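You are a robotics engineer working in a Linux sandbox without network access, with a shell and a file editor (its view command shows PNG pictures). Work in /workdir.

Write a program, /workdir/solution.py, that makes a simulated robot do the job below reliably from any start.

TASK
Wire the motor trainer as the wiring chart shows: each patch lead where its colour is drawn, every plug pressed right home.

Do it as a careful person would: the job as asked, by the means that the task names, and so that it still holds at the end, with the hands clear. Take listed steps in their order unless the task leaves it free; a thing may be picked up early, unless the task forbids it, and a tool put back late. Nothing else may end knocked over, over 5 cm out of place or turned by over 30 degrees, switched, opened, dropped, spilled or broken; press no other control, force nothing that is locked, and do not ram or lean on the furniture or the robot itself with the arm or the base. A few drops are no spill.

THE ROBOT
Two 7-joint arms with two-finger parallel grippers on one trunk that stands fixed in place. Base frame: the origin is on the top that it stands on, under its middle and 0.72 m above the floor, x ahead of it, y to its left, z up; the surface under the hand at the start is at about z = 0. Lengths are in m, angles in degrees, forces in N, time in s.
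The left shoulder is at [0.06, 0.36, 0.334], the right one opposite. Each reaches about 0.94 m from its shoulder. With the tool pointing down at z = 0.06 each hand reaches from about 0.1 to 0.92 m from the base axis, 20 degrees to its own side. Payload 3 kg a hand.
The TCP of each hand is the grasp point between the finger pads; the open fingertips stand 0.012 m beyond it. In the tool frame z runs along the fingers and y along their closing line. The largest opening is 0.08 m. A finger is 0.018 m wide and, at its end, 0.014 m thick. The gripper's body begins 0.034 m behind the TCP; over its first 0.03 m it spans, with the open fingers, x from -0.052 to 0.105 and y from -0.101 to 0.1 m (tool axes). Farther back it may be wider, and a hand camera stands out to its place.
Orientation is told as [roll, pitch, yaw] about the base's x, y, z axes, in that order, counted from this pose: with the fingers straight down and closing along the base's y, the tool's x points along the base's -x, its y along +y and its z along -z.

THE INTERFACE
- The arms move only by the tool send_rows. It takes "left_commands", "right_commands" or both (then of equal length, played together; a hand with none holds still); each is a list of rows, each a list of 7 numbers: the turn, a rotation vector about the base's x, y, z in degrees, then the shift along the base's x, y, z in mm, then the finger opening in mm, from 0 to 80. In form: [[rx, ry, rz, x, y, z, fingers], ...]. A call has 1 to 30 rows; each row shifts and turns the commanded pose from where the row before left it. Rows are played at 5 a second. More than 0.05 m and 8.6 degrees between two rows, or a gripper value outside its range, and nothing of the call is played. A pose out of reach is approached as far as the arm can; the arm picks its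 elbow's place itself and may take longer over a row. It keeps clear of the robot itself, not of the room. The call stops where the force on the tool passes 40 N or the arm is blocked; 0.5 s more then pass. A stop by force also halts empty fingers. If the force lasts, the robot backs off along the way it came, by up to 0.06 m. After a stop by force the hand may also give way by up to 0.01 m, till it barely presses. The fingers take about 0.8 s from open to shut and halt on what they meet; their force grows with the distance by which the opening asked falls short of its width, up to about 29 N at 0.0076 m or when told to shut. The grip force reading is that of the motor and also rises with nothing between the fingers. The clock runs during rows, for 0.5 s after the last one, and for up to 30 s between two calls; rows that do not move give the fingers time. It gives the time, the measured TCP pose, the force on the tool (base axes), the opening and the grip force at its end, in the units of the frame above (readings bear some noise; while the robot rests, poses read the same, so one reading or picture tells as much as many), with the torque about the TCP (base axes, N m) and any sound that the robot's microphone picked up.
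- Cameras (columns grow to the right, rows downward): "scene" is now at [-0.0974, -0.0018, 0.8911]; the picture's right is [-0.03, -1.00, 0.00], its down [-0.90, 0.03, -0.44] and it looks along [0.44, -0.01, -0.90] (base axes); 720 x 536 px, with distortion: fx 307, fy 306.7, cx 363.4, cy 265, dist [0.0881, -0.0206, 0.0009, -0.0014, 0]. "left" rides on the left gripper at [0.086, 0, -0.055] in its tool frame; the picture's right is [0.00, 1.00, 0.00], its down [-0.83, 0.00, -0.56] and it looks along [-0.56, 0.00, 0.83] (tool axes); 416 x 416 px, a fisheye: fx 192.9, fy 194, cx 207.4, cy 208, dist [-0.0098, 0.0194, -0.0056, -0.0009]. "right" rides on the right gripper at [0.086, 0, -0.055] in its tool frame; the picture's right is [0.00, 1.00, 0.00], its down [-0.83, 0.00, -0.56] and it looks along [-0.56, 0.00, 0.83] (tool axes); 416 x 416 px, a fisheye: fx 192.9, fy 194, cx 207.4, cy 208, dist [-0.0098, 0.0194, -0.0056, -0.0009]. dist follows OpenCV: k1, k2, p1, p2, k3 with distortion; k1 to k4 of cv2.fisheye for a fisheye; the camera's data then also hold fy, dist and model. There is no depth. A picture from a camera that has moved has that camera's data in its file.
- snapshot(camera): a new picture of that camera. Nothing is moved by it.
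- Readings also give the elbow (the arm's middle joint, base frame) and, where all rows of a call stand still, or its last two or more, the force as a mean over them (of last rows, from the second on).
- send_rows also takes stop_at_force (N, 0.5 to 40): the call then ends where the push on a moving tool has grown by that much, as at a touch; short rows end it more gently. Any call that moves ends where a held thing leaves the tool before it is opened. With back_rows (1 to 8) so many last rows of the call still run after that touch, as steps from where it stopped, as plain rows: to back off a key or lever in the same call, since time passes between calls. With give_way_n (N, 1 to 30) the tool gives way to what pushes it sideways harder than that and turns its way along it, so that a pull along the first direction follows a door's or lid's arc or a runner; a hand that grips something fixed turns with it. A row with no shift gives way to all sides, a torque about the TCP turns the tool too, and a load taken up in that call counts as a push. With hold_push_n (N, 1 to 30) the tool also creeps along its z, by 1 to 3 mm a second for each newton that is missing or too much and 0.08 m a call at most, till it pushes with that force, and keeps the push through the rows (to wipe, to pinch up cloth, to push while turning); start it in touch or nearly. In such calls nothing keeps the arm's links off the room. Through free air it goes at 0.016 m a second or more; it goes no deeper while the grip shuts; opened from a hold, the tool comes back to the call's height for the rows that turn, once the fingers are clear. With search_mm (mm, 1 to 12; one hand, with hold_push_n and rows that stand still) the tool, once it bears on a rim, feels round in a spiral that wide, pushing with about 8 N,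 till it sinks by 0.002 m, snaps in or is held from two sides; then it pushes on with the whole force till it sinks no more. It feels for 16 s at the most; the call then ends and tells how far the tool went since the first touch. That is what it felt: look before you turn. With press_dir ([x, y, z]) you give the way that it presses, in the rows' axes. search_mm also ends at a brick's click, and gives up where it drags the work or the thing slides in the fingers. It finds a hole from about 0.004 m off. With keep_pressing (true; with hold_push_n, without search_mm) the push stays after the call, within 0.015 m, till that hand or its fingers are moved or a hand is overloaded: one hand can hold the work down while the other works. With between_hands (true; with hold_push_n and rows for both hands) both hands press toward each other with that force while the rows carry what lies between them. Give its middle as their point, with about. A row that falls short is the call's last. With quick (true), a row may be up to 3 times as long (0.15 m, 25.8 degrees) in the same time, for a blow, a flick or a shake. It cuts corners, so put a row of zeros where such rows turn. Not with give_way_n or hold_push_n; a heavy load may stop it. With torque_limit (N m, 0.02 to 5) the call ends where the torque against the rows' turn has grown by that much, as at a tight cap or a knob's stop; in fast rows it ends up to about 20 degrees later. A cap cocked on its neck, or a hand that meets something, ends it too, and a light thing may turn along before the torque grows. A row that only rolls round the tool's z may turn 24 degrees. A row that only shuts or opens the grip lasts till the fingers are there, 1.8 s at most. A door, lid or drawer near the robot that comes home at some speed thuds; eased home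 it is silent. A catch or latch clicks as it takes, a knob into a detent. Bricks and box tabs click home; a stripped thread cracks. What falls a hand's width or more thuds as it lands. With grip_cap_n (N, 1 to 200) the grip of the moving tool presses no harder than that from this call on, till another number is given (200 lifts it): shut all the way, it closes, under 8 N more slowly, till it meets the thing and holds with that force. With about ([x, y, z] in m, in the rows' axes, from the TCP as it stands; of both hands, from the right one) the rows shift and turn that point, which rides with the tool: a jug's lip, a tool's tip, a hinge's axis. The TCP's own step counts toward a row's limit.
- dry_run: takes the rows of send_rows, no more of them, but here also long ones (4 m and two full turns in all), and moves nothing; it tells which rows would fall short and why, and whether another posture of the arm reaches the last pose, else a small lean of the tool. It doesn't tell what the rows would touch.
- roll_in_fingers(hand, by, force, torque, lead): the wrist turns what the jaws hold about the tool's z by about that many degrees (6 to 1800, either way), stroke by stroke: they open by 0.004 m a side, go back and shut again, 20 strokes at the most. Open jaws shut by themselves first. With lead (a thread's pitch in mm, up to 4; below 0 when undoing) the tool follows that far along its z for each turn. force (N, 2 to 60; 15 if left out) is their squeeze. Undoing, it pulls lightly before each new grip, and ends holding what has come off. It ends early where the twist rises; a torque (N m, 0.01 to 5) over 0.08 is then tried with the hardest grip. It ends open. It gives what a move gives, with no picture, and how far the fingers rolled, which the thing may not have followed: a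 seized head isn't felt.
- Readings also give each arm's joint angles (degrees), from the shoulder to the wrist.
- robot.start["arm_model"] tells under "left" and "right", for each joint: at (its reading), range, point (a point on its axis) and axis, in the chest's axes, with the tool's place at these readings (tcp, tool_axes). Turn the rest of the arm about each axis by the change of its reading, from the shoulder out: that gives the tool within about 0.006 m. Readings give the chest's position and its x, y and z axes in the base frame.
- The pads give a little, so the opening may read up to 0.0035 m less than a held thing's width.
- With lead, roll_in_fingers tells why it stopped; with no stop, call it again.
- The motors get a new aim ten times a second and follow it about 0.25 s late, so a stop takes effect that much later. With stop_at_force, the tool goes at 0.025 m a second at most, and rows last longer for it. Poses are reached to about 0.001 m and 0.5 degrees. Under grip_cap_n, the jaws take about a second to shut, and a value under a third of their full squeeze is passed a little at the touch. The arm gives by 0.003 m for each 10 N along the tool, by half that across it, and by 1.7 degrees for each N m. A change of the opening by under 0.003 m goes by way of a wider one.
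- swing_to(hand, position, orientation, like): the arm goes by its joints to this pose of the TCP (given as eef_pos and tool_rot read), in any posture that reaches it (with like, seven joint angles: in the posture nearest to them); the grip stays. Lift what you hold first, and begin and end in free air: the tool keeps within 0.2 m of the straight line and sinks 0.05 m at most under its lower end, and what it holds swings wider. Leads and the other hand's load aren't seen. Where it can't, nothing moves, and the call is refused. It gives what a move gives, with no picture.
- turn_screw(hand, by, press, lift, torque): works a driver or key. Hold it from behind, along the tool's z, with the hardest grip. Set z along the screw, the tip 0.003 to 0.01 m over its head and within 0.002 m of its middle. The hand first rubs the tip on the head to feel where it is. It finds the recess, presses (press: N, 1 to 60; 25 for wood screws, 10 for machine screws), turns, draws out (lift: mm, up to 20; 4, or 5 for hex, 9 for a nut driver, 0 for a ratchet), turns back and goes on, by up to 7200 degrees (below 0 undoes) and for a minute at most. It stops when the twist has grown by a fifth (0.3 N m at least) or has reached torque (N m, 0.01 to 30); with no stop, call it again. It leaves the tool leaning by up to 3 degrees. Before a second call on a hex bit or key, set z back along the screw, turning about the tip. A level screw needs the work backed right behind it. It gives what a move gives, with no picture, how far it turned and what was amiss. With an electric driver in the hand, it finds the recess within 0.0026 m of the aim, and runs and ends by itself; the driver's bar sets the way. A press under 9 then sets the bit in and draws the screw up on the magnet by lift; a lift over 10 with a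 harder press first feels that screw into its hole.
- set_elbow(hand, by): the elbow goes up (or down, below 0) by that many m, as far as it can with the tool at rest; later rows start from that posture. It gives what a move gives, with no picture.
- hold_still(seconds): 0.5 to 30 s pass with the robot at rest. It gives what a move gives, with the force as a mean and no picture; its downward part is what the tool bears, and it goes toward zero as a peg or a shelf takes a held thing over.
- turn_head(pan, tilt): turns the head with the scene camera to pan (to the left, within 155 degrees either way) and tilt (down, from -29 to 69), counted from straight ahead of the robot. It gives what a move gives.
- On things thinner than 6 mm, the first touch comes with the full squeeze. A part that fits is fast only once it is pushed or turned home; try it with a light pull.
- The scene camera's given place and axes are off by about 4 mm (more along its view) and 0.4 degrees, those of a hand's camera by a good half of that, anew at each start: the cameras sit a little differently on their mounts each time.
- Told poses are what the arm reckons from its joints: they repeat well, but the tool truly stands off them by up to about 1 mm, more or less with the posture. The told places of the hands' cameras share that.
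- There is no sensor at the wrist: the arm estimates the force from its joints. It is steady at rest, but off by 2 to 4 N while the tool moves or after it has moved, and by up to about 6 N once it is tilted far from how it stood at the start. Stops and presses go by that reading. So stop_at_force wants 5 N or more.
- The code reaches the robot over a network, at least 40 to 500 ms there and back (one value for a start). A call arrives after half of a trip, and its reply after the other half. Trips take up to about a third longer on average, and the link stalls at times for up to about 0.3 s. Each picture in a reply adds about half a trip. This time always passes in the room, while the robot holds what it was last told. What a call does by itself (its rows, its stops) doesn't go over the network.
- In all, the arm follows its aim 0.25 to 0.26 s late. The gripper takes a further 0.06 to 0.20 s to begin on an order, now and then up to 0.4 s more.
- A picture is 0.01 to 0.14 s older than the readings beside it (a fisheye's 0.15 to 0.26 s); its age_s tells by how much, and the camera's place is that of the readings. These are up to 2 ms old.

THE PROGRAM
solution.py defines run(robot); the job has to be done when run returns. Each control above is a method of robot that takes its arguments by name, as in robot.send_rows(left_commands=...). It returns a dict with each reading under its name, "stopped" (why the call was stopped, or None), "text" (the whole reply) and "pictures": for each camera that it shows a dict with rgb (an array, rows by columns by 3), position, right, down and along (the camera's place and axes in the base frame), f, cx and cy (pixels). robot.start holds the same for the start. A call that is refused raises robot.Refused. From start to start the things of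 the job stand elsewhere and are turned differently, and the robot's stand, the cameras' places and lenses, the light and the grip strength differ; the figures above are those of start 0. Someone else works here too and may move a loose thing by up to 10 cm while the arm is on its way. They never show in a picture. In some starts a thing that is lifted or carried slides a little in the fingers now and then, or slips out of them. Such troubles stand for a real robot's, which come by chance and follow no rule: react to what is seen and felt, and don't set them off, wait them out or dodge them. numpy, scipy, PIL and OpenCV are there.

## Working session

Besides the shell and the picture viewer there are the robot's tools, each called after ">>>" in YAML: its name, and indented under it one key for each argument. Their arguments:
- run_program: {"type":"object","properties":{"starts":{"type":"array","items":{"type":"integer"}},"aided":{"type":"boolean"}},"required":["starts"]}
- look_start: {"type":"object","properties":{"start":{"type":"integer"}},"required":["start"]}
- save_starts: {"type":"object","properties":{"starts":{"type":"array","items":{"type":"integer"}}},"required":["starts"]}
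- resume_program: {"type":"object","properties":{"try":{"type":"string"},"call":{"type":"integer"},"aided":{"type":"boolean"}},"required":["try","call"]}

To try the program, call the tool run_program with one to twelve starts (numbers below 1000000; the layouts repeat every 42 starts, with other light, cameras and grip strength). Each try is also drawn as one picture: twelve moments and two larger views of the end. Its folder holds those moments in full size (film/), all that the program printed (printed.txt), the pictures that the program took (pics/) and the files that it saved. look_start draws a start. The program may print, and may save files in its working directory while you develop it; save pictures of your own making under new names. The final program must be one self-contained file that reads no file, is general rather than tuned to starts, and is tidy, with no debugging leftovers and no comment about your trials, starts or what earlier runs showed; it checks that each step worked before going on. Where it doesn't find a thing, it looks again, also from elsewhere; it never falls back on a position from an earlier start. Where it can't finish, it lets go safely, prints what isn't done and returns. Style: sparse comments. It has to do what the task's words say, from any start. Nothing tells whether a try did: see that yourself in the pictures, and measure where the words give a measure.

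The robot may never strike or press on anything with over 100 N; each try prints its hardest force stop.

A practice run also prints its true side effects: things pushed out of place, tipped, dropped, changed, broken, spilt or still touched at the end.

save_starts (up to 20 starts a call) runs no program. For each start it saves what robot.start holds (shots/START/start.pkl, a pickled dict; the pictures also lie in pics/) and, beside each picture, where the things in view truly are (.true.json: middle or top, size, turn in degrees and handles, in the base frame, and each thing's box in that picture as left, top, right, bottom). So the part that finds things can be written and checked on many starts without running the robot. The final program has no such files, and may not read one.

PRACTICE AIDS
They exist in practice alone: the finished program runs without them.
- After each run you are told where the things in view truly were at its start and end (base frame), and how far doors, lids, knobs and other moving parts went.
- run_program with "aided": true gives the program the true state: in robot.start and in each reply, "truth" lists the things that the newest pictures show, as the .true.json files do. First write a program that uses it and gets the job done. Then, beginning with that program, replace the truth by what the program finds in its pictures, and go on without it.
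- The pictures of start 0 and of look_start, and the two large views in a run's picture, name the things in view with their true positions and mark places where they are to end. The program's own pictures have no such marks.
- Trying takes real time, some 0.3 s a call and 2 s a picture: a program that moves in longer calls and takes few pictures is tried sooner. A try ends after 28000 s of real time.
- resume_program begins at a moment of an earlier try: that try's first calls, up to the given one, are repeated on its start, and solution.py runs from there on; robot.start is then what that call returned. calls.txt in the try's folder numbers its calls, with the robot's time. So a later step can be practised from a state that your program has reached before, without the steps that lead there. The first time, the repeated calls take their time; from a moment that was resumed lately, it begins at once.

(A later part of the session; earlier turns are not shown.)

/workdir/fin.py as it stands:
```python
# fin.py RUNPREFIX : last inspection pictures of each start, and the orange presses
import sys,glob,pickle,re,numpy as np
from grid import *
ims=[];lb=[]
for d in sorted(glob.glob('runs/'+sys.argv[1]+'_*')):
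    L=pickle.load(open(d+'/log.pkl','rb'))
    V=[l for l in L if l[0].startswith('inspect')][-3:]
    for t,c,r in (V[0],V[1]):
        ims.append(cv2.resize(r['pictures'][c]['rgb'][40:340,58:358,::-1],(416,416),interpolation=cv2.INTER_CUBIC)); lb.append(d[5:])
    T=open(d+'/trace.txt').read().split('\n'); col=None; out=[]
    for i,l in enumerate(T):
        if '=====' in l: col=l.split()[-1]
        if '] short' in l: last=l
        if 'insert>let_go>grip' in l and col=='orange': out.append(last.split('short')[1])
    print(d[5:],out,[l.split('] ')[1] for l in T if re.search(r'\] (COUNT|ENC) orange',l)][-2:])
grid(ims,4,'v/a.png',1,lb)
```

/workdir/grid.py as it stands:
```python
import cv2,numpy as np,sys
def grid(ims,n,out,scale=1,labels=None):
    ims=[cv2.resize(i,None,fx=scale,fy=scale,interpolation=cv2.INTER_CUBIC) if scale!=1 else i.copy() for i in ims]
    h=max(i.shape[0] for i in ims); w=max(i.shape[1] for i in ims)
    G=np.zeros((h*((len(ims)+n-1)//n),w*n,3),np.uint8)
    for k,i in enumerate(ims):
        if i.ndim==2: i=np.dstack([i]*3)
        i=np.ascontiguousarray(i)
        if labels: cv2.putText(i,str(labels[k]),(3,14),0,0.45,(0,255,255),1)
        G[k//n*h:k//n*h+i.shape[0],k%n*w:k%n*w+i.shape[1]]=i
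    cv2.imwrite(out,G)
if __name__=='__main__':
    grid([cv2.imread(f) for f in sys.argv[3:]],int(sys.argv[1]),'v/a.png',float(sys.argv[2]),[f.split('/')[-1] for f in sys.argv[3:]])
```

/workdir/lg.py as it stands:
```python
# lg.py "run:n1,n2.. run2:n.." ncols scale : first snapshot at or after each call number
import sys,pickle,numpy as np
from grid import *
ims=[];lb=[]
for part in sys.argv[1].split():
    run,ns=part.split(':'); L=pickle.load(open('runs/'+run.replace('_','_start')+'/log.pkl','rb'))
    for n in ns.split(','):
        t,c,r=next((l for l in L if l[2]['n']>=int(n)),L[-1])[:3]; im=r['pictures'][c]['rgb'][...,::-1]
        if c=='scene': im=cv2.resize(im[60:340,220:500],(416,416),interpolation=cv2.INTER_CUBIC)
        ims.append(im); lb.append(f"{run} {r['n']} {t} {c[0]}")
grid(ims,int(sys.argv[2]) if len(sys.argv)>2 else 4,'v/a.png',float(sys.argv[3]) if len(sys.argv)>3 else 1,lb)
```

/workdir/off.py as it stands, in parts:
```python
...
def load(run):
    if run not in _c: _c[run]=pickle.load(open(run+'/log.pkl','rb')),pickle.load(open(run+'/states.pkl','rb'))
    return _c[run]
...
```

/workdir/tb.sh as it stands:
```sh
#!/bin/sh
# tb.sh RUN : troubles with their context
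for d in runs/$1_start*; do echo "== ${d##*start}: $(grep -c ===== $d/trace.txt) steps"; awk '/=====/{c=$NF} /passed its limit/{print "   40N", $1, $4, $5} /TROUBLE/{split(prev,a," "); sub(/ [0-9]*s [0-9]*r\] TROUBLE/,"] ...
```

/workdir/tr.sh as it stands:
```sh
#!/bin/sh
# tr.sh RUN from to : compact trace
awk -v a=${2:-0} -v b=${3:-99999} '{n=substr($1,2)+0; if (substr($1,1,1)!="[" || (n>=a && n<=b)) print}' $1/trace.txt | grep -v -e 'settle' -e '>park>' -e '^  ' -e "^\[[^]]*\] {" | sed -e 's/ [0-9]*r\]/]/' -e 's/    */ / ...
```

```bash
cd /workdir; sh tb.sh 039; python3 fin.py 039; ls runs | tail -20
```

```text
== 34: 15 steps
   40N [710 insert>press>line l
== 35: 14 steps
orange [788] no room over socket COUNT < hand_over>park>swing
   40N [843 insert>press>line l
orange [853] the fingers met something over socket IN < press_again>take_seated>line
== 36: 13 steps
   40N [90 insert>press>line l
== 37: 25 steps
   40N [320 insert>press>line l
red [341] the fingers met something beside the red plug < pick>line
blue [507] no free way for the right arm < hand_over>ease>line
blue [509] no free way for the right arm < recover>withdraw>grip
blue [510] no free way for the right arm < recover>withdraw>grip
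blue [511] no free way for the right arm < recover>withdraw>grip
orange [719] the fingers met something beside the orange plug < pick>line
blue [883] the blue lead cannot be taken anywhere < snap
blue [932] the blue lead cannot be taken anywhere < snap
blue [983] the blue lead cannot be taken anywhere < snap
blue [1037] the blue lead cannot be taken anywhere < snap
blue [1088] the blue lead cannot be taken anywhere < snap
== 39: 17 steps
   40N [459 insert>draw_in>line r
orange [459] the right arm did not get where it was sent < insert>draw_in>line
   40N [523 insert>draw_in>swing>line r
orange [523] the right arm did not get where it was sent < insert>draw_in>swing>line
   40N [527 recover>put_down>swing>line r
orange [527] the right arm did not get where it was sent < recover>put_down>swing>line
== 43: 15 steps
black [496] the fingers met something beside the black plug < pick>line
== 50: 16 steps
orange [694] no room over socket COUNT < hand_over>park>swing
039_start34 [' [-0.0005  0.001  -0.0002] True', ' [ 0.0017 -0.0002  0.0001] True'] ['COUNT orange 0.48 3 0.62', 'ENC orange 0.5 1 2.71']
039_start35 [' [-0.      0.0011 -0.0002] True', ' [-0.0003 -0.0015  0.0002] True'] ['ENC orange 0.6 1 1.71', 'COUNT orange 0.45 2 0.64']
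039_start36 [' [-0.0012  0.0003 -0.0004] True', ' [-0.0008  0.0004  0.0003] True'] ['COUNT orange 0.54 1 1.57', 'ENC orange 0.65 1 1.72']
039_start37 [' [-0.0016  0.0008  0.0001] True', ' [ 0.0005  0.0011 -0.0001] True'] ['ENC orange 0.51 1 1.82', 'COUNT orange 0.65 1 1.46']
039_start39 [' [-0.0018  0.0013  0.0003] True', ' [-0.0017  0.001   0.0003] True', ' [ 0.0015 -0.0003  0.0002] True'] ['ENC orange 0.51 1 1.64', 'COUNT orange 0.4 2 1.57']
039_start43 [' [-0.0004 -0.0001  0.0002] True', ' [-0.0005  0.0016  0.0001] True'] ['ENC orange 0.65 1 1.73', 'COUNT orange 0.61 2 1.65']
039_start50 [' [0.0002 0.001  0.    ] True', ' [-0.0002  0.0014 -0.0001] True'] ['COUNT orange 0.46 2 0.64', 'ENC orange 0.52 1 1.74']
031_start26
032_start26
033_start26
034_start26
035_start26
036_start26
037_start26
038_start17
038_start28
038_start29
038_start31
038_start32
038_start33
039_start34
039_start35
039_start36
039_start37
039_start39
039_start43
039_start50
```

View /workdir/v/a.png

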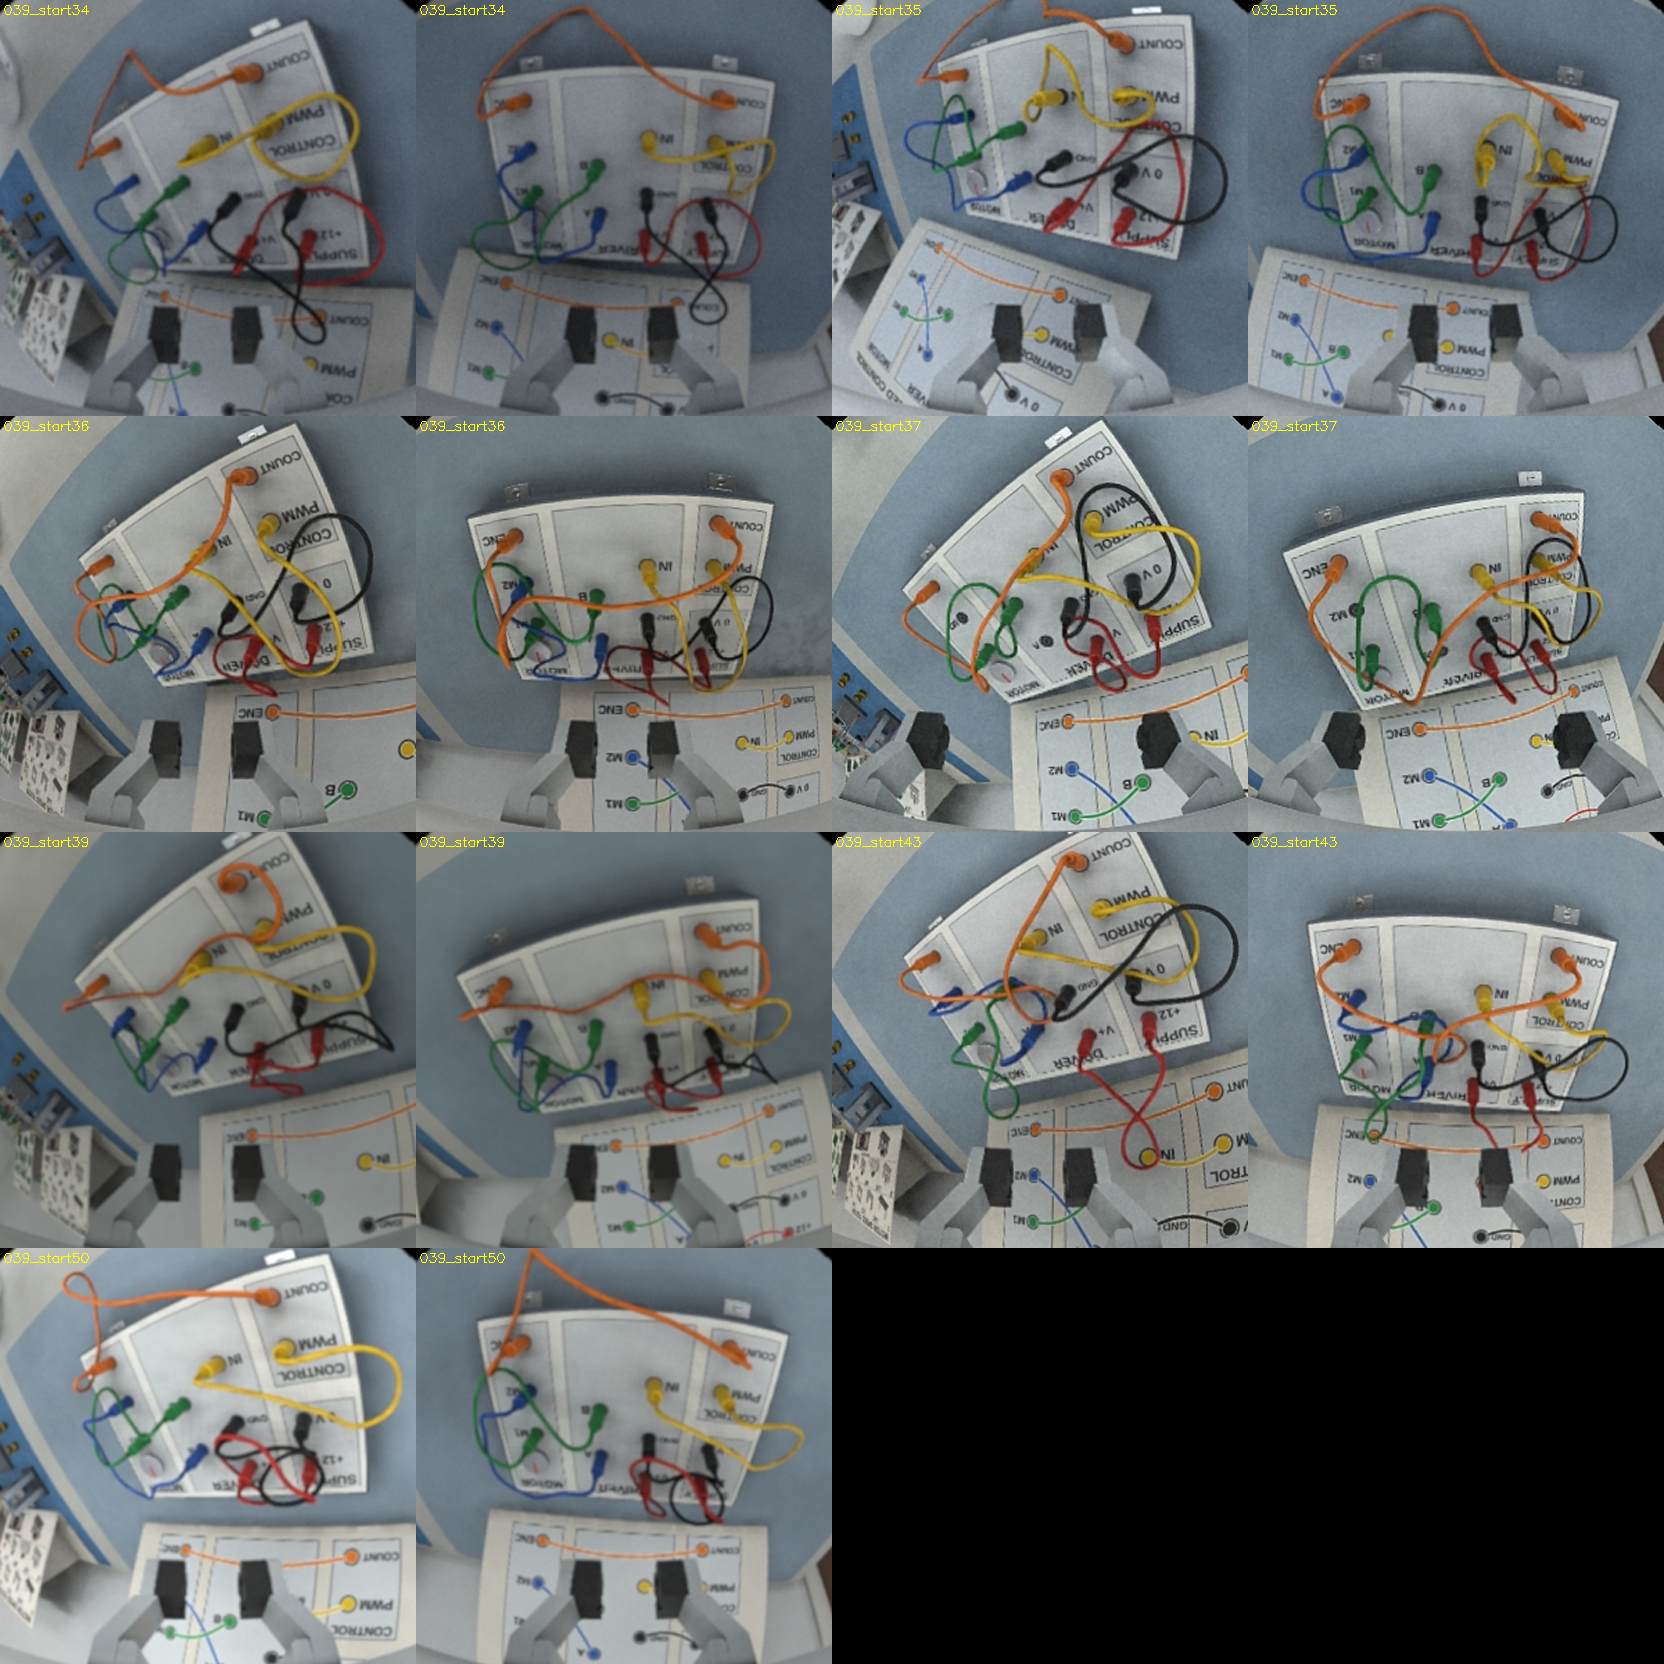

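```bash
cd /workdir; sh tr.sh runs/039_start37 470 535 200
```

```text
[470 868s] choose>locate>survey>swing r [0.2261, -0.0261, 0.1696] [-1, 11, 19] F [-0.1, -0.2, 0.6] gap 0.0202 
[472 869s] snap 70 right choose>locate>survey
[473 873s] choose>locate>survey>swing r [0.2722, -0.0537, 0.1751] [22, 1, 47] F [-0.3, 0.8, 0.1] gap 0.0202 
[475 874s] snap 71 right choose>locate>survey
[475 874s] ===== blue
[475 874s] blue [(([ 0.1557, -0.0719,  0.0055]), ([-0.8643, -0.5029, -0.0006]), 0.67), (([ 0.1402, -0.0463,  0.0055]), ([-0.8669, -0.4985, -0.0012]), 0.57)]
[475 874s] cost 2.2598069888941277 M2
[476 877s] aim_at>go_above>grip r [0.2722, -0.0536, 0.175] [22, 1, 47] F [-0.1, 0.7, 0.1] gap 0.0151 
[477 879s] aim_at>go_above>swing r [0.2156, 0.0022, 0.1848] [0, 12, 36] F [0.7, -0.1, 0.9] gap 0.0151 
[478 881s] aim_at>go_above>swing r [0.1294, -0.052, 0.0739] [0, 6, 30] F [-0.3, 0.1, 0.9] gap 0.0151 
[480 882s] snap 72 right aim_at
[481 884s] pick>line r [0.132, -0.0506, 0.0364] [0, 9, 30] F [0.5, 0.3, 0.8] gap 0.0151 
[482 885s] pick>line r [0.1308, -0.0517, 0.0145] [0, 9, 30] F [-0.2, 0.9, 0.1] gap 0.0151 
[483 887s] pick>grip r [0.1309, -0.0516, 0.0147] [0, 9, 30] F [0.6, 0.4, 0.0] gap 0.0026 
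[484 888s] pick>line r [0.1331, -0.0505, 0.0548] [0, 9, 30] F [1.6, -0.5, -0.4] gap 0.0026 
[485 892s] pick>rise>line r [0.132, -0.0507, 0.4403] [0, 9, 30] F [-0.4, 0.4, -1.2] gap 0.0026 
[486 895s] hand_over>swing r [0.208, -0.0145, 0.4583] [16, 45, 54] F [0.7, 0.1, -0.2] gap 0.0026 
[486 895s] REFUSED swing_to hand_over>swing it found no way there; nothing moved {'hand': 'right', 'position': [0.2232555167804548, -0.05522667607127063, 0.42754730504990873], 'orientation': [22.41992
[487 896s] hand_over>swing>line r [0.21, -0.0155, 0.4197] [16, 51, 54] F [0.2, 0.3, 1.0] gap 0.0026 
[488 897s] hand_over>swing>line r [0.2156, -0.0227, 0.3964] [16, 54, 54] F [-0.4, 0.9, 0.6] gap 0.0026 
[489 898s] hand_over>swing>line r [0.2222, -0.0337, 0.3905] [18, 53, 54] F [0.5, 0.0, 0.1] gap 0.0026 
[490 899s] hand_over>swing>line r [0.2268, -0.0446, 0.4022] [20, 49, 54] F [0.1, 0.5, 1.1] gap 0.0026 
[491 900s] hand_over>swing>line r [0.2238, -0.0552, 0.4275] [22, 42, 54] F [0.0, 0.3, 0.1] gap 0.0026 
[491 900s] REFUSED swing_to hand_over>swing it found no way there; nothing moved {'hand': 'right', 'position': [0.39091714559227014, -0.06949282968661712, 0.4235985521986536], 'orientation': [24.32289
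[492 902s] hand_over>swing>line r [0.2171, -0.019, 0.3258] [36, 44, 64] F [0.1, 0.2, 0.0] gap 0.0026 
[493 904s] hand_over>swing>line r [0.2404, -0.014, 0.2614] [38, 36, 60] F [-0.1, -0.1, 1.1] gap 0.0026 
[494 905s] hand_over>swing>line r [0.2957, -0.0213, 0.2554] [35, 17, 54] F [-1.0, 1.2, 0.7] gap 0.0026 
[495 906s] hand_over>swing>line r [0.3538, -0.0356, 0.3178] [30, -9, 53] F [-1.8, 0.1, -0.2] gap 0.0026 
[496 908s] hand_over>swing>line r [0.3921, -0.0693, 0.423] [24, -39, 54] F [-1.1, -0.9, -0.8] gap 0.0026 
[497 910s] hand_over>grip l [0.2079, 0.8941, 0.4123] [-3, 4, 61] F [-1.0, 1.2, -0.8] gap 0.0257 
[498 913s] hand_over>swing l [0.387, 0.2358, 0.5103] [-33, 10, 1] F [-0.5, 2.8, -0.8] gap 0.0257 
[499 915s] hand_over>swing l [0.4219, -0.0056, 0.4923] [-43, 19, -20] F [-0.3, 2.6, -1.2] gap 0.0257 
[501 916s] snap 73 left hand_over
[501 916s] in hand [0.0034 0.0007 0.0353] 0.7479528634249593
[501 916s] roll -135
[502 918s] hand_over>line l [0.4147, -0.0254, 0.5] [-16, 42, 26] F [-0.5, 2.1, -1.3] gap 0.0257 
[503 920s] hand_over>line l [0.4096, -0.0365, 0.4688] [-16, 42, 26] F [-0.6, 2.6, -0.6] gap 0.0257 
[504 922s] hand_over>line l [0.4049, -0.0479, 0.438] [-16, 42, 26] F [-1.5, 2.8, -1.5] gap 0.0257 
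[505 923s] hand_over>grip l [0.4048, -0.0475, 0.4382] [-16, 42, 26] F [-2.8, 4.1, -1.2] gap 0.011 
[506 924s] hand_over>grip r [0.3913, -0.0692, 0.4229] [24, -39, 54] F [-0.3, 0.3, 0.4] gap 0.0216 
[507 927s] hand_over>ease>line r [0.3912, -0.1117, 0.4658] [24, -39, 54] F [-1.2, 1.0, 0.6] gap 0.0216 
[507 927s] TROUBLE no free way for the right arm
[508 934s] recover>withdraw>ease>line r [0.3909, -0.13, 0.5116] [24, -39, 54] F [-0.5, -0.7, -0.2] gap 0.0216 
[509 935s] recover>withdraw>grip r [0.391, -0.1299, 0.5115] [24, -39, 54] F [-0.6, -0.8, 0.0] gap 0.0785 
[509 935s] TROUBLE no free way for the right arm
[510 939s] recover>withdraw>grip r [0.391, -0.1299, 0.5115] [24, -39, 54] F [-0.6, -0.8, 0.0] gap 0.0785 
[510 939s] TROUBLE no free way for the right arm
[511 943s] recover>withdraw>grip r [0.391, -0.1299, 0.5115] [24, -39, 54] F [-0.7, -0.9, -0.1] gap 0.0785 
[511 943s] TROUBLE no free way for the right arm
[512 947s] recover>withdraw>line r [0.391, -0.1299, 0.5115] [24, -39, 54] F [-0.8, -1.0, -0.3] gap 0.0785 
[513 955s] recover>withdraw r [0.2079, -0.8942, 0.4123] [3, 4, -61] F [0.2, 0.5, 1.0] gap 0.0785 
[514 960s] recover>put_down>swing l [0.3643, -0.3492, 0.438] [0, -30, -64] F [0.9, 1.7, -0.6] gap 0.011 
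[515 964s] recover>put_down>line l [0.3645, -0.3493, 0.0535] [0, -30, -64] F [-0.8, 2.3, -0.4] gap 0.011 
[516 965s] recover>put_down>line l [0.3647, -0.349, 0.037] [0, -30, -64] F [-0.2, 1.9, -0.3] gap 0.011 
[517 967s] recover>put_down>let_go>grip l [0.3646, -0.349, 0.0371] [0, -30, -64] F [-0.3, 2.0, -0.4] gap 0.0199 
[518 968s] recover>put_down>let_go>ease>line l [0.3649, -0.349, 0.0625] [0, -30, -64] F [0.7, 2.7, -0.7] gap 0.0199 
[519 972s] recover>put_down>let_go>rise>ease>line l [0.3645, -0.349, 0.1407] [0, -30, -64] F [0.3, 1.9, -1.3] gap 0.0199 
[521 973s] snap 74 left recover>put_down>let_go
[522 976s] recover>withdraw>ease>line l [0.3536, -0.3267, 0.1836] [0, -30, -64] F [0.6, 2.0, -2.0] gap 0.0199 
[523 982s] recover>withdraw>rise>ease>line l [0.3536, -0.3263, 0.3009] [0, -30, -64] F [0.1, 1.9, -1.9] gap 0.0199 
[524 983s] recover>withdraw>grip l [0.3537, -0.3262, 0.3004] [0, -30, -64] F [0.0, 1.7, -1.9] gap 0.0787 
[528 994s] choose>locate>survey>swing r [0.3267, -0.6583, 0.5529] [-1, -6, -56] F [-0.4, -0.1, -0.4] gap 0.0785 
[529 997s] choose>locate>survey>swing r [0.3967, 0.0673, 0.3912] [5, 3, -32] F [-0.2, 0.8, -0.7] gap 0.0785 
[530 999s] choose>locate>survey>swing r [0.2897, 0.2488, 0.1644] [3, 14, -31] F [0.1, 0.6, 0.3] gap 0.0785 
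[532 1001s] snap 75 right choose>locate>survey
[533 1003s] choose>locate>survey>swing r [0.2514, 0.3236, 0.1646] [-11, 12, -44] F [0.1, -1.0, -0.7] gap 0.0785 
[535 1004s] snap 76 right choose>locate>survey
[535 1004s] ===== yellow
[535 1004s] yellow [(([0.2041, 0.3076, 0.0057]), ([-0.8859, -0.464 , -0.0001]), 0.78), (([0.2179, 0.2812, 0.0057]), ([-0.8846, -0.4663,  0.0024]), 0.76)]
[535 1004s] cost 4.864445035070712 None
```

```bash
cd /workdir; grep -n "snap" runs/039_start37/trace.txt | sed -n '72,135p' | cut -c1-80 | awk '{printf "%s | ", $0; if (NR%3==0) print ""}'; python3 lg.py "039_37:472,480,501,521" 4 1; ls runs/039_start37/film | head -20
```

```text
487:[421 781s 977r] snap 63 left put_down>let_go | 490:[424 785s 981r] snap 64 left choose>locate>survey | 493:[427 788s 986r] snap 65 left choose>locate>survey | 
500:[431 795s 992r] snap 66 left aim_at | 512:[443 814s 1018r] snap 67 right hand_over | 526:[455 839s 1056r] snap 68 right insert>feel_home | 
535:[463 852s 1076r]     insert>press>line r [0.425, 0.0421, 0.0564] [0, 0, 90]  | 542:[469 865s 1086r] snap 69 right insert>let_go | 545:[472 869s 1088r] snap 70 right choose>locate>survey | 
548:[475 874s 1093r] snap 71 right choose>locate>survey | 556:[480 882s 1099r] snap 72 right aim_at | 579:[501 916s 1130r] snap 73 left hand_over | 
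605:[521 973s 1206r] snap 74 left recover>put_down>let_go | 616:[532 1001s 1228r] snap 75 right choose>locate>survey | 619:[535 1004s 1230r] snap 76 right choose>locate>survey | 
627:[540 1012s 1235r] snap 77 right aim_at | 641:[554 1035s 1252r] snap 78 right put_down>let_go | 645:[558 1040s 1255r] snap 79 right choose>locate>survey | 
648:[561 1044s 1258r] snap 80 right choose>locate>survey | 655:[565 1050s 1261r] snap 81 right aim_at | 666:[576 1069s 1278r] snap 82 left hand_over | 
681:[589 1101s 1317r] snap 83 left insert>feel_home | 690:[597 1115s 1336r]     insert>press>line l [0.3289, 0.0978, 0.0532] [0, 0, 45 | 697:[603 1128s 1345r] snap 84 left insert>let_go | 
700:[606 1132s 1347r] snap 85 left choose>locate>survey | 703:[609 1136s 1350r] snap 86 left choose>locate>survey | 706:[612 1139s 1353r] snap 87 left choose><genexpr>>lies_on | 
714:[616 1146s 1356r] snap 88 left aim_at | 727:[629 1167s 1375r] snap 89 right hand_over | 741:[641 1194s 1409r] snap 90 right insert>feel_home | 
750:[649 1206s 1433r]     insert>press>line r [0.3291, 0.0411, 0.0552] [0, 0, 90 | 757:[655 1220s 1442r] snap 91 right insert>let_go | 760:[658 1223s 1444r] snap 92 right choose>locate>survey | 
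766:[664 1235s 1453r] snap 93 left choose>locate>survey | 769:[667 1239s 1456r] snap 94 left choose>locate>survey | 772:[670 1242s 1459r] snap 95 left choose>locate>survey | 
775:[673 1248s 1463r] snap 96 left choose>locate>survey | 781:[676 1251s 1466r] snap 97 left drag_by_cord>survey | 785:[680 1256s 1469r] snap 98 left drag_by_cord>survey | 
789:[684 1262s 1473r] snap 99 left drag_by_cord>survey | 803:[698 1287s 1499r] snap 100 left drag_by_cord>put_down>let_go | 807:[702 1292s 1505r] snap 101 left choose>locate>survey | 
814:[709 1306s 1522r] snap 102 right choose>locate>survey | 825:[717 1321s 1540r] snap 103 left aim_at | 837:[728 1355s 1575r] snap 104 left choose>locate>survey | 
840:[731 1358s 1580r] snap 105 left choose>locate>survey | 847:[738 1374s 1597r] snap 106 right choose><genexpr>>lies_on | 858:[745 1390s 1613r] snap 107 left aim_at | 
874:[760 1420s 1651r] snap 108 right hand_over | 889:[773 1450s 1689r] snap 109 right insert>feel_home | 900:[782 1468s 1710r]     insert>press r [0.2922, -0.0637, 0.055] [0, 0, -30] F  | 
907:[788 1483s 1719r] snap 110 right insert>let_go | 910:[791 1487s 1721r] snap 111 right choose>locate>survey | 913:[794 1490s 1723r] snap 112 right choose>locate>survey | 
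920:[798 1497s 1728r] snap 113 right aim_at | 931:[809 1516s 1746r] snap 114 left hand_over | 946:[822 1543s 1782r] snap 115 left insert>feel_home | 
957:[831 1560s 1813r]     insert>press l [0.2909, 0.098, 0.054] [0, 0, -60] F [- | 964:[837 1575s 1826r] snap 116 left insert>let_go | 967:[840 1579s 1829r] snap 117 left choose>locate>survey | 
970:[843 1582s 1832r] snap 118 left choose>locate>survey | 973:[846 1586s 1835r] snap 119 left choose>locate>survey | 976:[849 1590s 1838r] snap 120 left choose>locate>survey | 
982:[855 1603s 1848r] snap 121 right choose>locate>survey | 00_0s.png
01_50s.png
02_126s.png
03_214s.png
04_341s.png
05_530s.png
06_805s.png
07_994s.png
08_1227s.png
09_1514s.png
10_2069s.png
11_2257s.png
```

View /workdir/v/a.png

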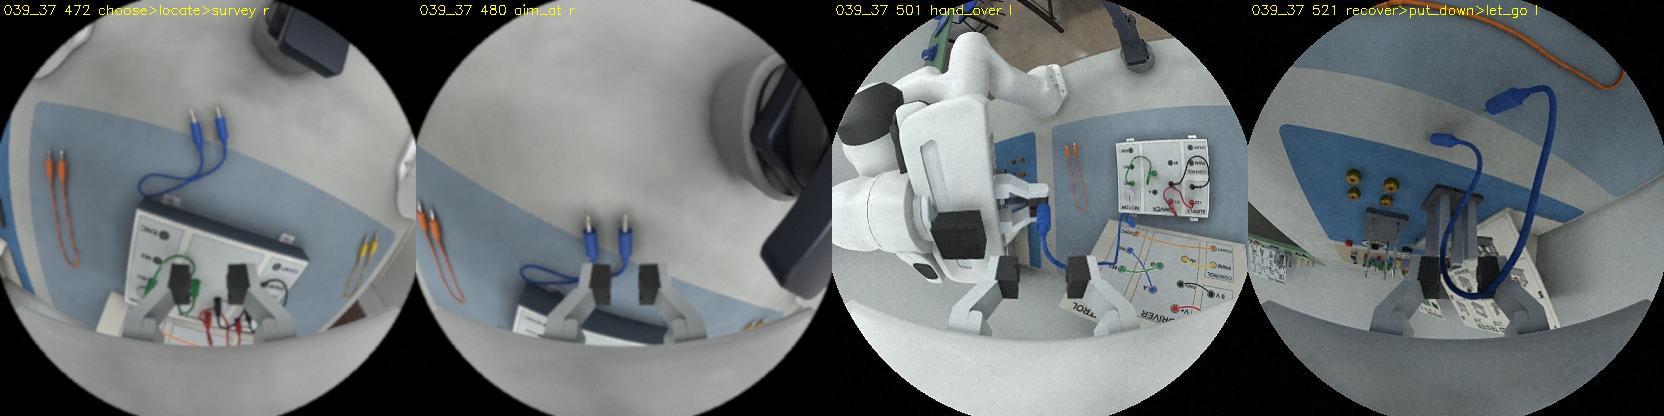

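```bash
cd /workdir; python3 - <<'E'
import cv2,numpy as np,pickle
a=[cv2.imread('runs/039_start37/film/'+n) for n in ('07_994s.png','08_1227s.png')]
print(a[0].shape)
L=pickle.load(open('runs/039_start37/log.pkl','rb'))
im=L[74][2]['pictures']['left']['rgb'][...,::-1]
h=a[0].shape[0]
cv2.imwrite('v/a.png',np.hstack([a[0],cv2.resize(im[60:360,100:340],(int(h*0.8),h),interpolation=cv2.INTER_CUBIC)]))
E
sed -n '600,616p' runs/039_start37/trace.txt | cut -c1-200; ls runs/039_start37
```

```text
(400, 640, 3)
[516 965s 1198r]     recover>put_down>line l [0.3647, -0.349, 0.037] [0, -30, -64] F [-0.2, 1.9, -0.3] gap 0.011 
[517 967s 1199r]     recover>put_down>let_go>grip l [0.3646, -0.349, 0.0371] [0, -30, -64] F [-0.3, 2.0, -0.4] gap 0.0199 
[518 968s 1201r]     recover>put_down>let_go>ease>line l [0.3649, -0.349, 0.0625] [0, -30, -64] F [0.7, 2.7, -0.7] gap 0.0199 
[519 972s 1205r]     recover>put_down>let_go>rise>ease>line l [0.3645, -0.349, 0.1407] [0, -30, -64] F [0.3, 1.9, -1.3] gap 0.0199 
[520 973s 1206r]     recover>put_down>let_go>settle l [0.3645, -0.349, 0.1404] [0, -30, -64] F [0.4, 2.1, -1.3] gap 0.0199 
[521 973s 1206r] snap 74 left recover>put_down>let_go
[522 976s 1209r]     recover>withdraw>ease>line l [0.3536, -0.3267, 0.1836] [0, -30, -64] F [0.6, 2.0, -2.0] gap 0.0199 
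[523 982s 1215r]     recover>withdraw>rise>ease>line l [0.3536, -0.3263, 0.3009] [0, -30, -64] F [0.1, 1.9, -1.9] gap 0.0199 
[524 983s 1216r]     recover>withdraw>grip l [0.3537, -0.3262, 0.3004] [0, -30, -64] F [0.0, 1.7, -1.9] gap 0.0787 
[525 987s 1220r]     recover>withdraw>park>swing l [0.4454, 0.0609, 0.4903] [19, -24, -24] F [-0.4, 0.7, 0.5] gap 0.0787 
[526 989s 1222r]     recover>withdraw>park>swing l [0.3489, 0.7466, 0.5364] [5, -8, 44] F [-1.7, 1.6, -1.6] gap 0.0787 heard: thud, thud 
[527 991s 1222r]     recover>withdraw>park>swing l [0.2083, 0.8944, 0.413] [-3, 4, 61] F [-0.4, 1.2, 0.3] gap 0.0787 
[528 994s 1225r]     choose>locate>survey>swing r [0.3267, -0.6583, 0.5529] [-1, -6, -56] F [-0.4, -0.1, -0.4] gap 0.0785 
[529 997s 1226r]     choose>locate>survey>swing r [0.3967, 0.0673, 0.3912] [5, 3, -32] F [-0.2, 0.8, -0.7] gap 0.0785 
[530 999s 1227r]     choose>locate>survey>swing r [0.2897, 0.2488, 0.1644] [3, 14, -31] F [0.1, 0.6, 0.3] gap 0.0785 
[531 1001s 1227r]     choose>locate>survey>settle r [0.2901, 0.2485, 0.1647] [3, 14, -31] F [-0.1, 0.4, 0.5] gap 0.0785 
[532 1001s 1228r] snap 75 right choose>locate>survey
calls.txt
film
film.png
log.pkl
pics
printed.txt
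solution.py
states.pkl
trace.txt
```

View /workdir/v/a.png

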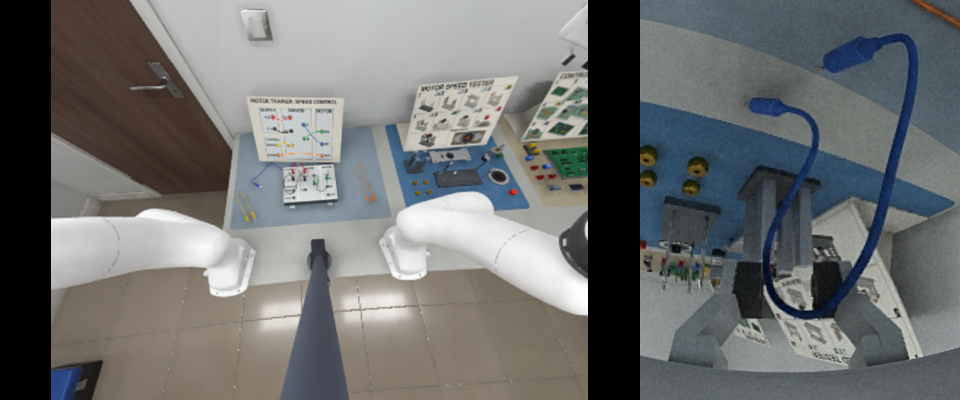

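```bash
cd /workdir; cat src/b_vision.py | sed -n 1,250p
```

```text
def ramp(x, low, high):
    return np.clip((x - low) / (high - low), 0, 1)


def climb(score, x, spread, rounds=12, n=120):
    """Maximises a score that takes many guesses at once."""
    rng = np.random.default_rng(1)
    x, spread = np.array(x, float), np.array(spread, float)
    shape, best = np.diag(spread), x
    for _ in range(rounds):
        guesses = x + rng.normal(size=(n, len(x))) @ shape
        guesses[0], guesses[1] = x, best
        values = score(guesses)
        top = guesses[np.argsort(-values)[:n // 8]]
        best, value = top[0], values.max()
        steps = top - x
        cover = 0.3 * shape.T @ shape + 0.7 * steps.T @ steps / len(top) + np.diag(0.01 * spread + 1e-9) ** 2
        x, shape = top.mean(0), np.linalg.cholesky(cover).T
    return best, value


def box_depth(origin, rays, low, high):
    """How far rays go until they enter a box, and through which pair of faces."""
    rays = np.where(np.abs(rays) < 1e-6, 1e-6, rays)
    a, b = (np.asarray(low) - origin) / rays, (np.asarray(high) - origin) / rays
    enter, leave = np.minimum(a, b), np.maximum(a, b).min(-1)
    depth = enter.max(-1)
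    return np.where((depth < leave) & (depth > 0), depth, np.inf), enter.argmax(-1)


class Camera:
    """What is learnt about one camera: how it sits on its mount and what it shows as white."""

    def __init__(self):
        self.mount = np.zeros(6)
        self.white = np.ones(3)
        self.grid = None


class View:
    """A picture with its geometry. `robot` holds the spheres of the arms when it was taken."""

    def __init__(self, picture, camera, robot):
        self.picture, self.camera, self.robot = picture, camera, robot
        self.rgb = picture["rgb"].astype(np.float32)
        self.fisheye = picture.get("model") == "fisheye"
        self.f = np.array([picture["f"], picture.get("fy", picture["f"])])
        self.centre = np.array([picture["cx"], picture["cy"]])
        self.dist = np.array(picture.get("dist", [0] * 5), float)
        self.maps, self.depth, self.dark, self.printed = {}, None, None, None
        self.place(camera.mount)

    def place(self, mount):
        axes = np.array([self.picture[k] for k in ("right", "down", "along")])
        self.position = self.picture["position"] + mount[:3] @ axes
        self.axes = Rotation.from_rotvec(mount[3:]).as_matrix().T @ axes
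        return self

    def bend(self, q):
        d = self.dist
        if self.fisheye:
            r = norm(q[..., :2]) + 1e-12
            t = np.arctan2(r, q[..., 2])
            s = t * t
            return q[..., :2] * (t * (1 + s * (d[0] + s * (d[1] + s * (d[2] + s * d[3])))) / r)[..., None]
        a, b = np.moveaxis(q[..., :2] / np.maximum(q[..., 2:], 1e-3), -1, 0)
        s = a * a + b * b
        m = np.minimum(s, 3)
        k = 1 + m * (d[0] + m * (d[1] + m * d[4]))
        return np.stack([a * k + 2 * d[2] * a * b + d[3] * (s + 2 * a * a),
                         b * k + 2 * d[3] * a * b + d[2] * (s + 2 * b * b)], -1)

    def project(self, P):
        return self.bend((P - self.position) @ self.axes.T) * self.f + self.centre

    def local_rays(self, uv):
        want = (np.asarray(uv, float) - self.centre) / self.f
        guess = want
        for _ in range(6):
            r = norm(guess)[..., None] + 1e-12
            q = np.concatenate([guess * np.sin(r) / r, np.cos(r)] if self.fisheye else [guess, 1 + 0 * r], -1)
            guess = guess + want - self.bend(q)
        return unit(q)

    def rays(self, uv):
        return self.local_rays(uv) @ self.axes

    def read(self, image, P):
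        uv = np.clip(self.project(P), -5, 2000).astype(np.float32)
        flat = uv.reshape(-1, 2)
        padded = np.resize(flat, (len(flat) // 256 + 1, 256, 2))
        values = cv2.remap(image, padded[..., 0], padded[..., 1], cv2.INTER_LINEAR)
        return values.reshape(-1, *image.shape[2:])[:len(flat)].reshape(*uv.shape[:-1], *image.shape[2:])

    def blot(self, image, centres, radii, values):
        """Paints balls into an image."""
        ring = np.radians(np.arange(0, 360, 20))
        for centre, radius, value in zip(*np.broadcast_arrays(np.arange(len(centres)), radii, values)):
            way = centres[centre] - self.position
            away = norm(way)
            if away > 1.1 * radius and way @ self.axes[2] > away * (0.05 if self.fisheye else 0.3):
                a, b = frame(way, self.axes[0] + 0.3 * self.axes[1]).T[:2]
                rim = np.cos(ring)[:, None] * a + np.sin(ring)[:, None] * b
                rim = centres[centre] + rim * radius / np.sqrt(1 - (radius / away) ** 2)
                outline = np.clip(self.project(rim), -3000, 3000).round().astype(np.int32)
                cv2.fillConvexPoly(image, outline, float(value))

    def survey(self, room):
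        """Works out for each pixel how far off the known things are, and where they are dark or printed."""
        height, width = self.rgb.shape[:2]
        if self.camera.grid is None:
            pixels = np.stack(np.meshgrid(np.arange(width), np.arange(height)), -1)
            self.camera.grid = self.local_rays(pixels).astype(np.float32)
        rays = self.camera.grid[::2, ::2] @ self.axes
        board, dark = np.full(rays.shape[:2], np.inf), np.zeros(rays.shape[:2], bool)
        if room.chart is not None:
            foot, axes = room.chart_frame()
            half = CHART_WIDTH / 2
            board = box_depth((self.position - foot) @ axes, rays @ axes,
                              (0.008, -half, -0.02), (CHART_HEIGHT, half, -0.003))[0]
        depth = np.minimum(board, 9)
        if room.trainer is not None:
            origin, local = room.in_trainer_frame(self.position), rays @ turn(Z, room.trainer[2])
            low, high = TRAINER_HALF * [-1, -1, 0], TRAINER_HALF
            depth = np.minimum(depth, box_depth(origin, local, low, high)[0])
            reach, face = box_depth(origin, local, low - 0.0015, high + 0.0015)
            dark = np.isfinite(reach) & (face != 2)
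        self.depth, self.dark, self.printed = (
            cv2.resize(a.astype(np.float32), (width, height), interpolation=cv2.INTER_NEAREST)
            for a in (depth, dark, board == depth))
        if room.trainer is not None:
            self.blot(self.dark, room.on_trainer(LAYOUT), 0.0075, 1)
        centres, radii = self.robot
        away = norm(centres - self.position)
        order = np.argsort(-away)
        self.blot(self.depth, centres[order], radii[order], away[order])
        self.dark[self.depth < cv2.resize(depth, (width, height), interpolation=cv2.INTER_NEAREST) - 0.001] = 1
        if self.fisheye:
            self.depth[self.camera.grid[..., 2] < 0.49] = 0
        self.maps = {}
        return self

    def sees(self, P, slack=0.002):
        return self.read(self.depth, P) > norm(P - self.position) - slack

    def shade(self):
        if "shade" not in self.maps:
            rgb = self.rgb / self.camera.white.astype(np.float32)
            value = rgb.max(2)
            a, b = rgb[..., 0] - (rgb[..., 1] + rgb[..., 2]) / 2, 0.866 * (rgb[..., 1] - rgb[..., 2])
            bright = np.percentile(value[self.depth > 0][::7], 85)
            self.maps["shade"] = np.degrees(np.arctan2(b, a)), np.hypot(a, b) / (value + 8), value / bright
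        return self.maps["shade"]

    def likeness(self, colour):
        """From -1 to 1: how much each pixel has that colour. 0 where the picture cannot tell."""
        if colour not in self.maps:
            hue, saturation, value = self.shade()
            if colour == "black":
                ground = cv2.morphologyEx(value, cv2.MORPH_CLOSE, np.ones((29, 29), np.uint8)) + 0.01
                like = ramp(value / np.minimum(ground, 0.75), 0.8, 0.42) * ramp(saturation, 0.4, 0.26)
                sheen = 2 * int(0.6 / max(self.position[2], 0.13)) + 1
                like = cv2.morphologyEx(like, cv2.MORPH_CLOSE, cv2.getStructuringElement(cv2.MORPH_ELLIPSE, (sheen, sheen)))
                like = np.minimum(like, 1 - 0.5 * self.dark)
            else:
                centre, full = HUES[colour]
                off = (hue - centre + 180) % 360 - 180
                below, above = {"red": (25, 11), "orange": (11, 12), "yellow": (13, 25)}.get(colour, (25, 25))
                like = ramp(off, -below - 3, 3 - below) * ramp(off, above + 3, above - 3)
                like *= ramp(saturation, 0.22 if colour == "blue" else 0.1, 0.9 * full) * ramp(value, 0.12, 0.22)
            self.maps[colour] = (2 * like - 1).astype(np.float32)
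        return self.maps[colour]


def pieces_by(view, colour, other):
    """Into how many pieces a lead is cut where it meets another in a close picture."""
    parts = {}
    for name in (colour, other):
        like = np.where((view.depth > 0.07) & (view.printed == 0), view.likeness(name), -1)
        labels = cv2.connectedComponents((like > 0.1).astype(np.uint8))[1]
        core = cv2.erode((like > 0.5).astype(np.uint8), np.ones((2, 2), np.uint8))
        parts[name] = labels * (np.bincount(labels.ravel(), core.ravel()) > 12)[labels]
    near = cv2.dilate((parts[other] > 0).astype(np.uint8), np.ones((7, 7), np.uint8)) > 0
    count = np.count_nonzero(np.unique(parts[colour][near]))
    return min(count, 1.5) if colour == "black" else count  # shadows pass for black


def flat_grid(xs, ys, z):
    return np.stack(np.meshgrid(xs, ys, [z], indexing="ij"), -1)[:, :, 0]


def place_layout(pose):
    return np.c_[LAYOUT, np.zeros(len(LAYOUT))] @ turn(Z, pose[2]).T + [pose[0], pose[1], RING_TOP]


def find_trainer(view):
    """The pose (x, y, yaw) at which the twelve sockets fall on dark spots, or None."""
    step, pad = 0.002, 70
    xs, ys = np.arange(0.1, 0.68, step), np.arange(-0.35, 0.38, step)
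    grey = np.log(view.read(view.rgb, flat_grid(xs, ys, RING_TOP)).max(2) + 10)
    spots = cv2.morphologyEx(grey, cv2.MORPH_BLACKHAT, np.ones((13, 13), np.uint8))
    spots = cv2.GaussianBlur(spots, (0, 0), 2.0) - cv2.GaussianBlur(spots, (0, 0), 5.0)
    spots = np.pad(np.sqrt(np.clip(spots, 0, 0.25)), pad)
    best, pose = 2.6, None
    for yaw in np.arange(-36, 36.1, 1.5):
        offsets = np.round(place_layout((0, 0, yaw))[:, :2] / step).astype(int) + pad
        total = sum(spots[i:i + len(xs), j:j + len(ys)] for i, j in offsets)
        i, j = np.unravel_index(total.argmax(), total.shape)
        if total[i, j] > best:
            best, pose = total[i, j], np.array([xs[i], ys[j], yaw])
    return pose


def find_socket(view, near):
    """The middle of the dark ring next to `near`, or None if it is not seen whole."""
    steps = np.arange(-30, 31) * 0.0004
    patch = flat_grid(steps, steps, 0)
    radius, grey = norm(patch), view.rgb.max(2)
    for turns in range(5):
        values = view.read(grey, near + patch)
        light = np.percentile(values, 80) + 1
        weight = np.maximum(ramp(values, 0.8 * light, 0.5 * light), (radius < 0.004) * (turns > 1))
        weight = weight * (radius < (0.011 if turns < 2 else 0.0083)) + 1e-9
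        near = near + (patch * weight[..., None]).sum((0, 1)) / weight.sum()
    whole = 6.3 < np.sqrt(weight.sum() * 0.16 / np.pi) < 7.6 and view.sees(near + patch[::10, ::10] * 0.6, 0.02).all()
    return near if whole else None


def calibrate(views, trainer):
    """Finds the mount of the views' camera and the trainer's pose. Returns the pose, or None."""
    camera = views[0].camera
    x = np.r_[camera.mount, trainer]
    for _ in range(2):
        seen = []
        for view in views:
            view.place(x[:6])
            found = [(i, find_socket(view, P)) for i, P in enumerate(place_layout(x[6:]))]
            seen += [(view, [i for i, P in found if P is not None],
                      view.project(np.reshape([P for _, P in found if P is not None], (-1, 3))))]
        if sum(len(which) >= 5 for _, which, _ in seen) < min(3, len(views)):
            return None

        def errors(x):
            sockets = place_layout(x[6:])
            pixels = [(view.place(x[:6]).project(sockets[which]) - uv).ravel() for view, which, uv in seen]
            return np.concatenate(pixels + [0.3 * x[:3] / 0.004, 0.3 * x[3:6] / 0.008])

        fit = least_squares(errors, x, loss="soft_l1", f_scale=0.3, x_scale=[0.001] * 8 + [0.3])
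```

```bash
cd /workdir; grep -n "thud" runs/039_start37/trace.txt | cut -c1-170; python3 lg.py "039_37:535,554,561,606,612,629,655,658,664,667,670,676" 4 1
```

```text
610:[526 989s 1222r]     recover>withdraw>park>swing l [0.3489, 0.7466, 0.5364] [5, -8, 44] F [-1.7, 1.6, -1.6] gap 0.0787 heard: thud, thud 
854:[741 1382s 1607r]     aim_at>go_above>grip l [0.2081, 0.8945, 0.4126] [-2, 4, 61] F [-1.4, 0.2, -1.3] gap 0.0221 heard: thud 
```

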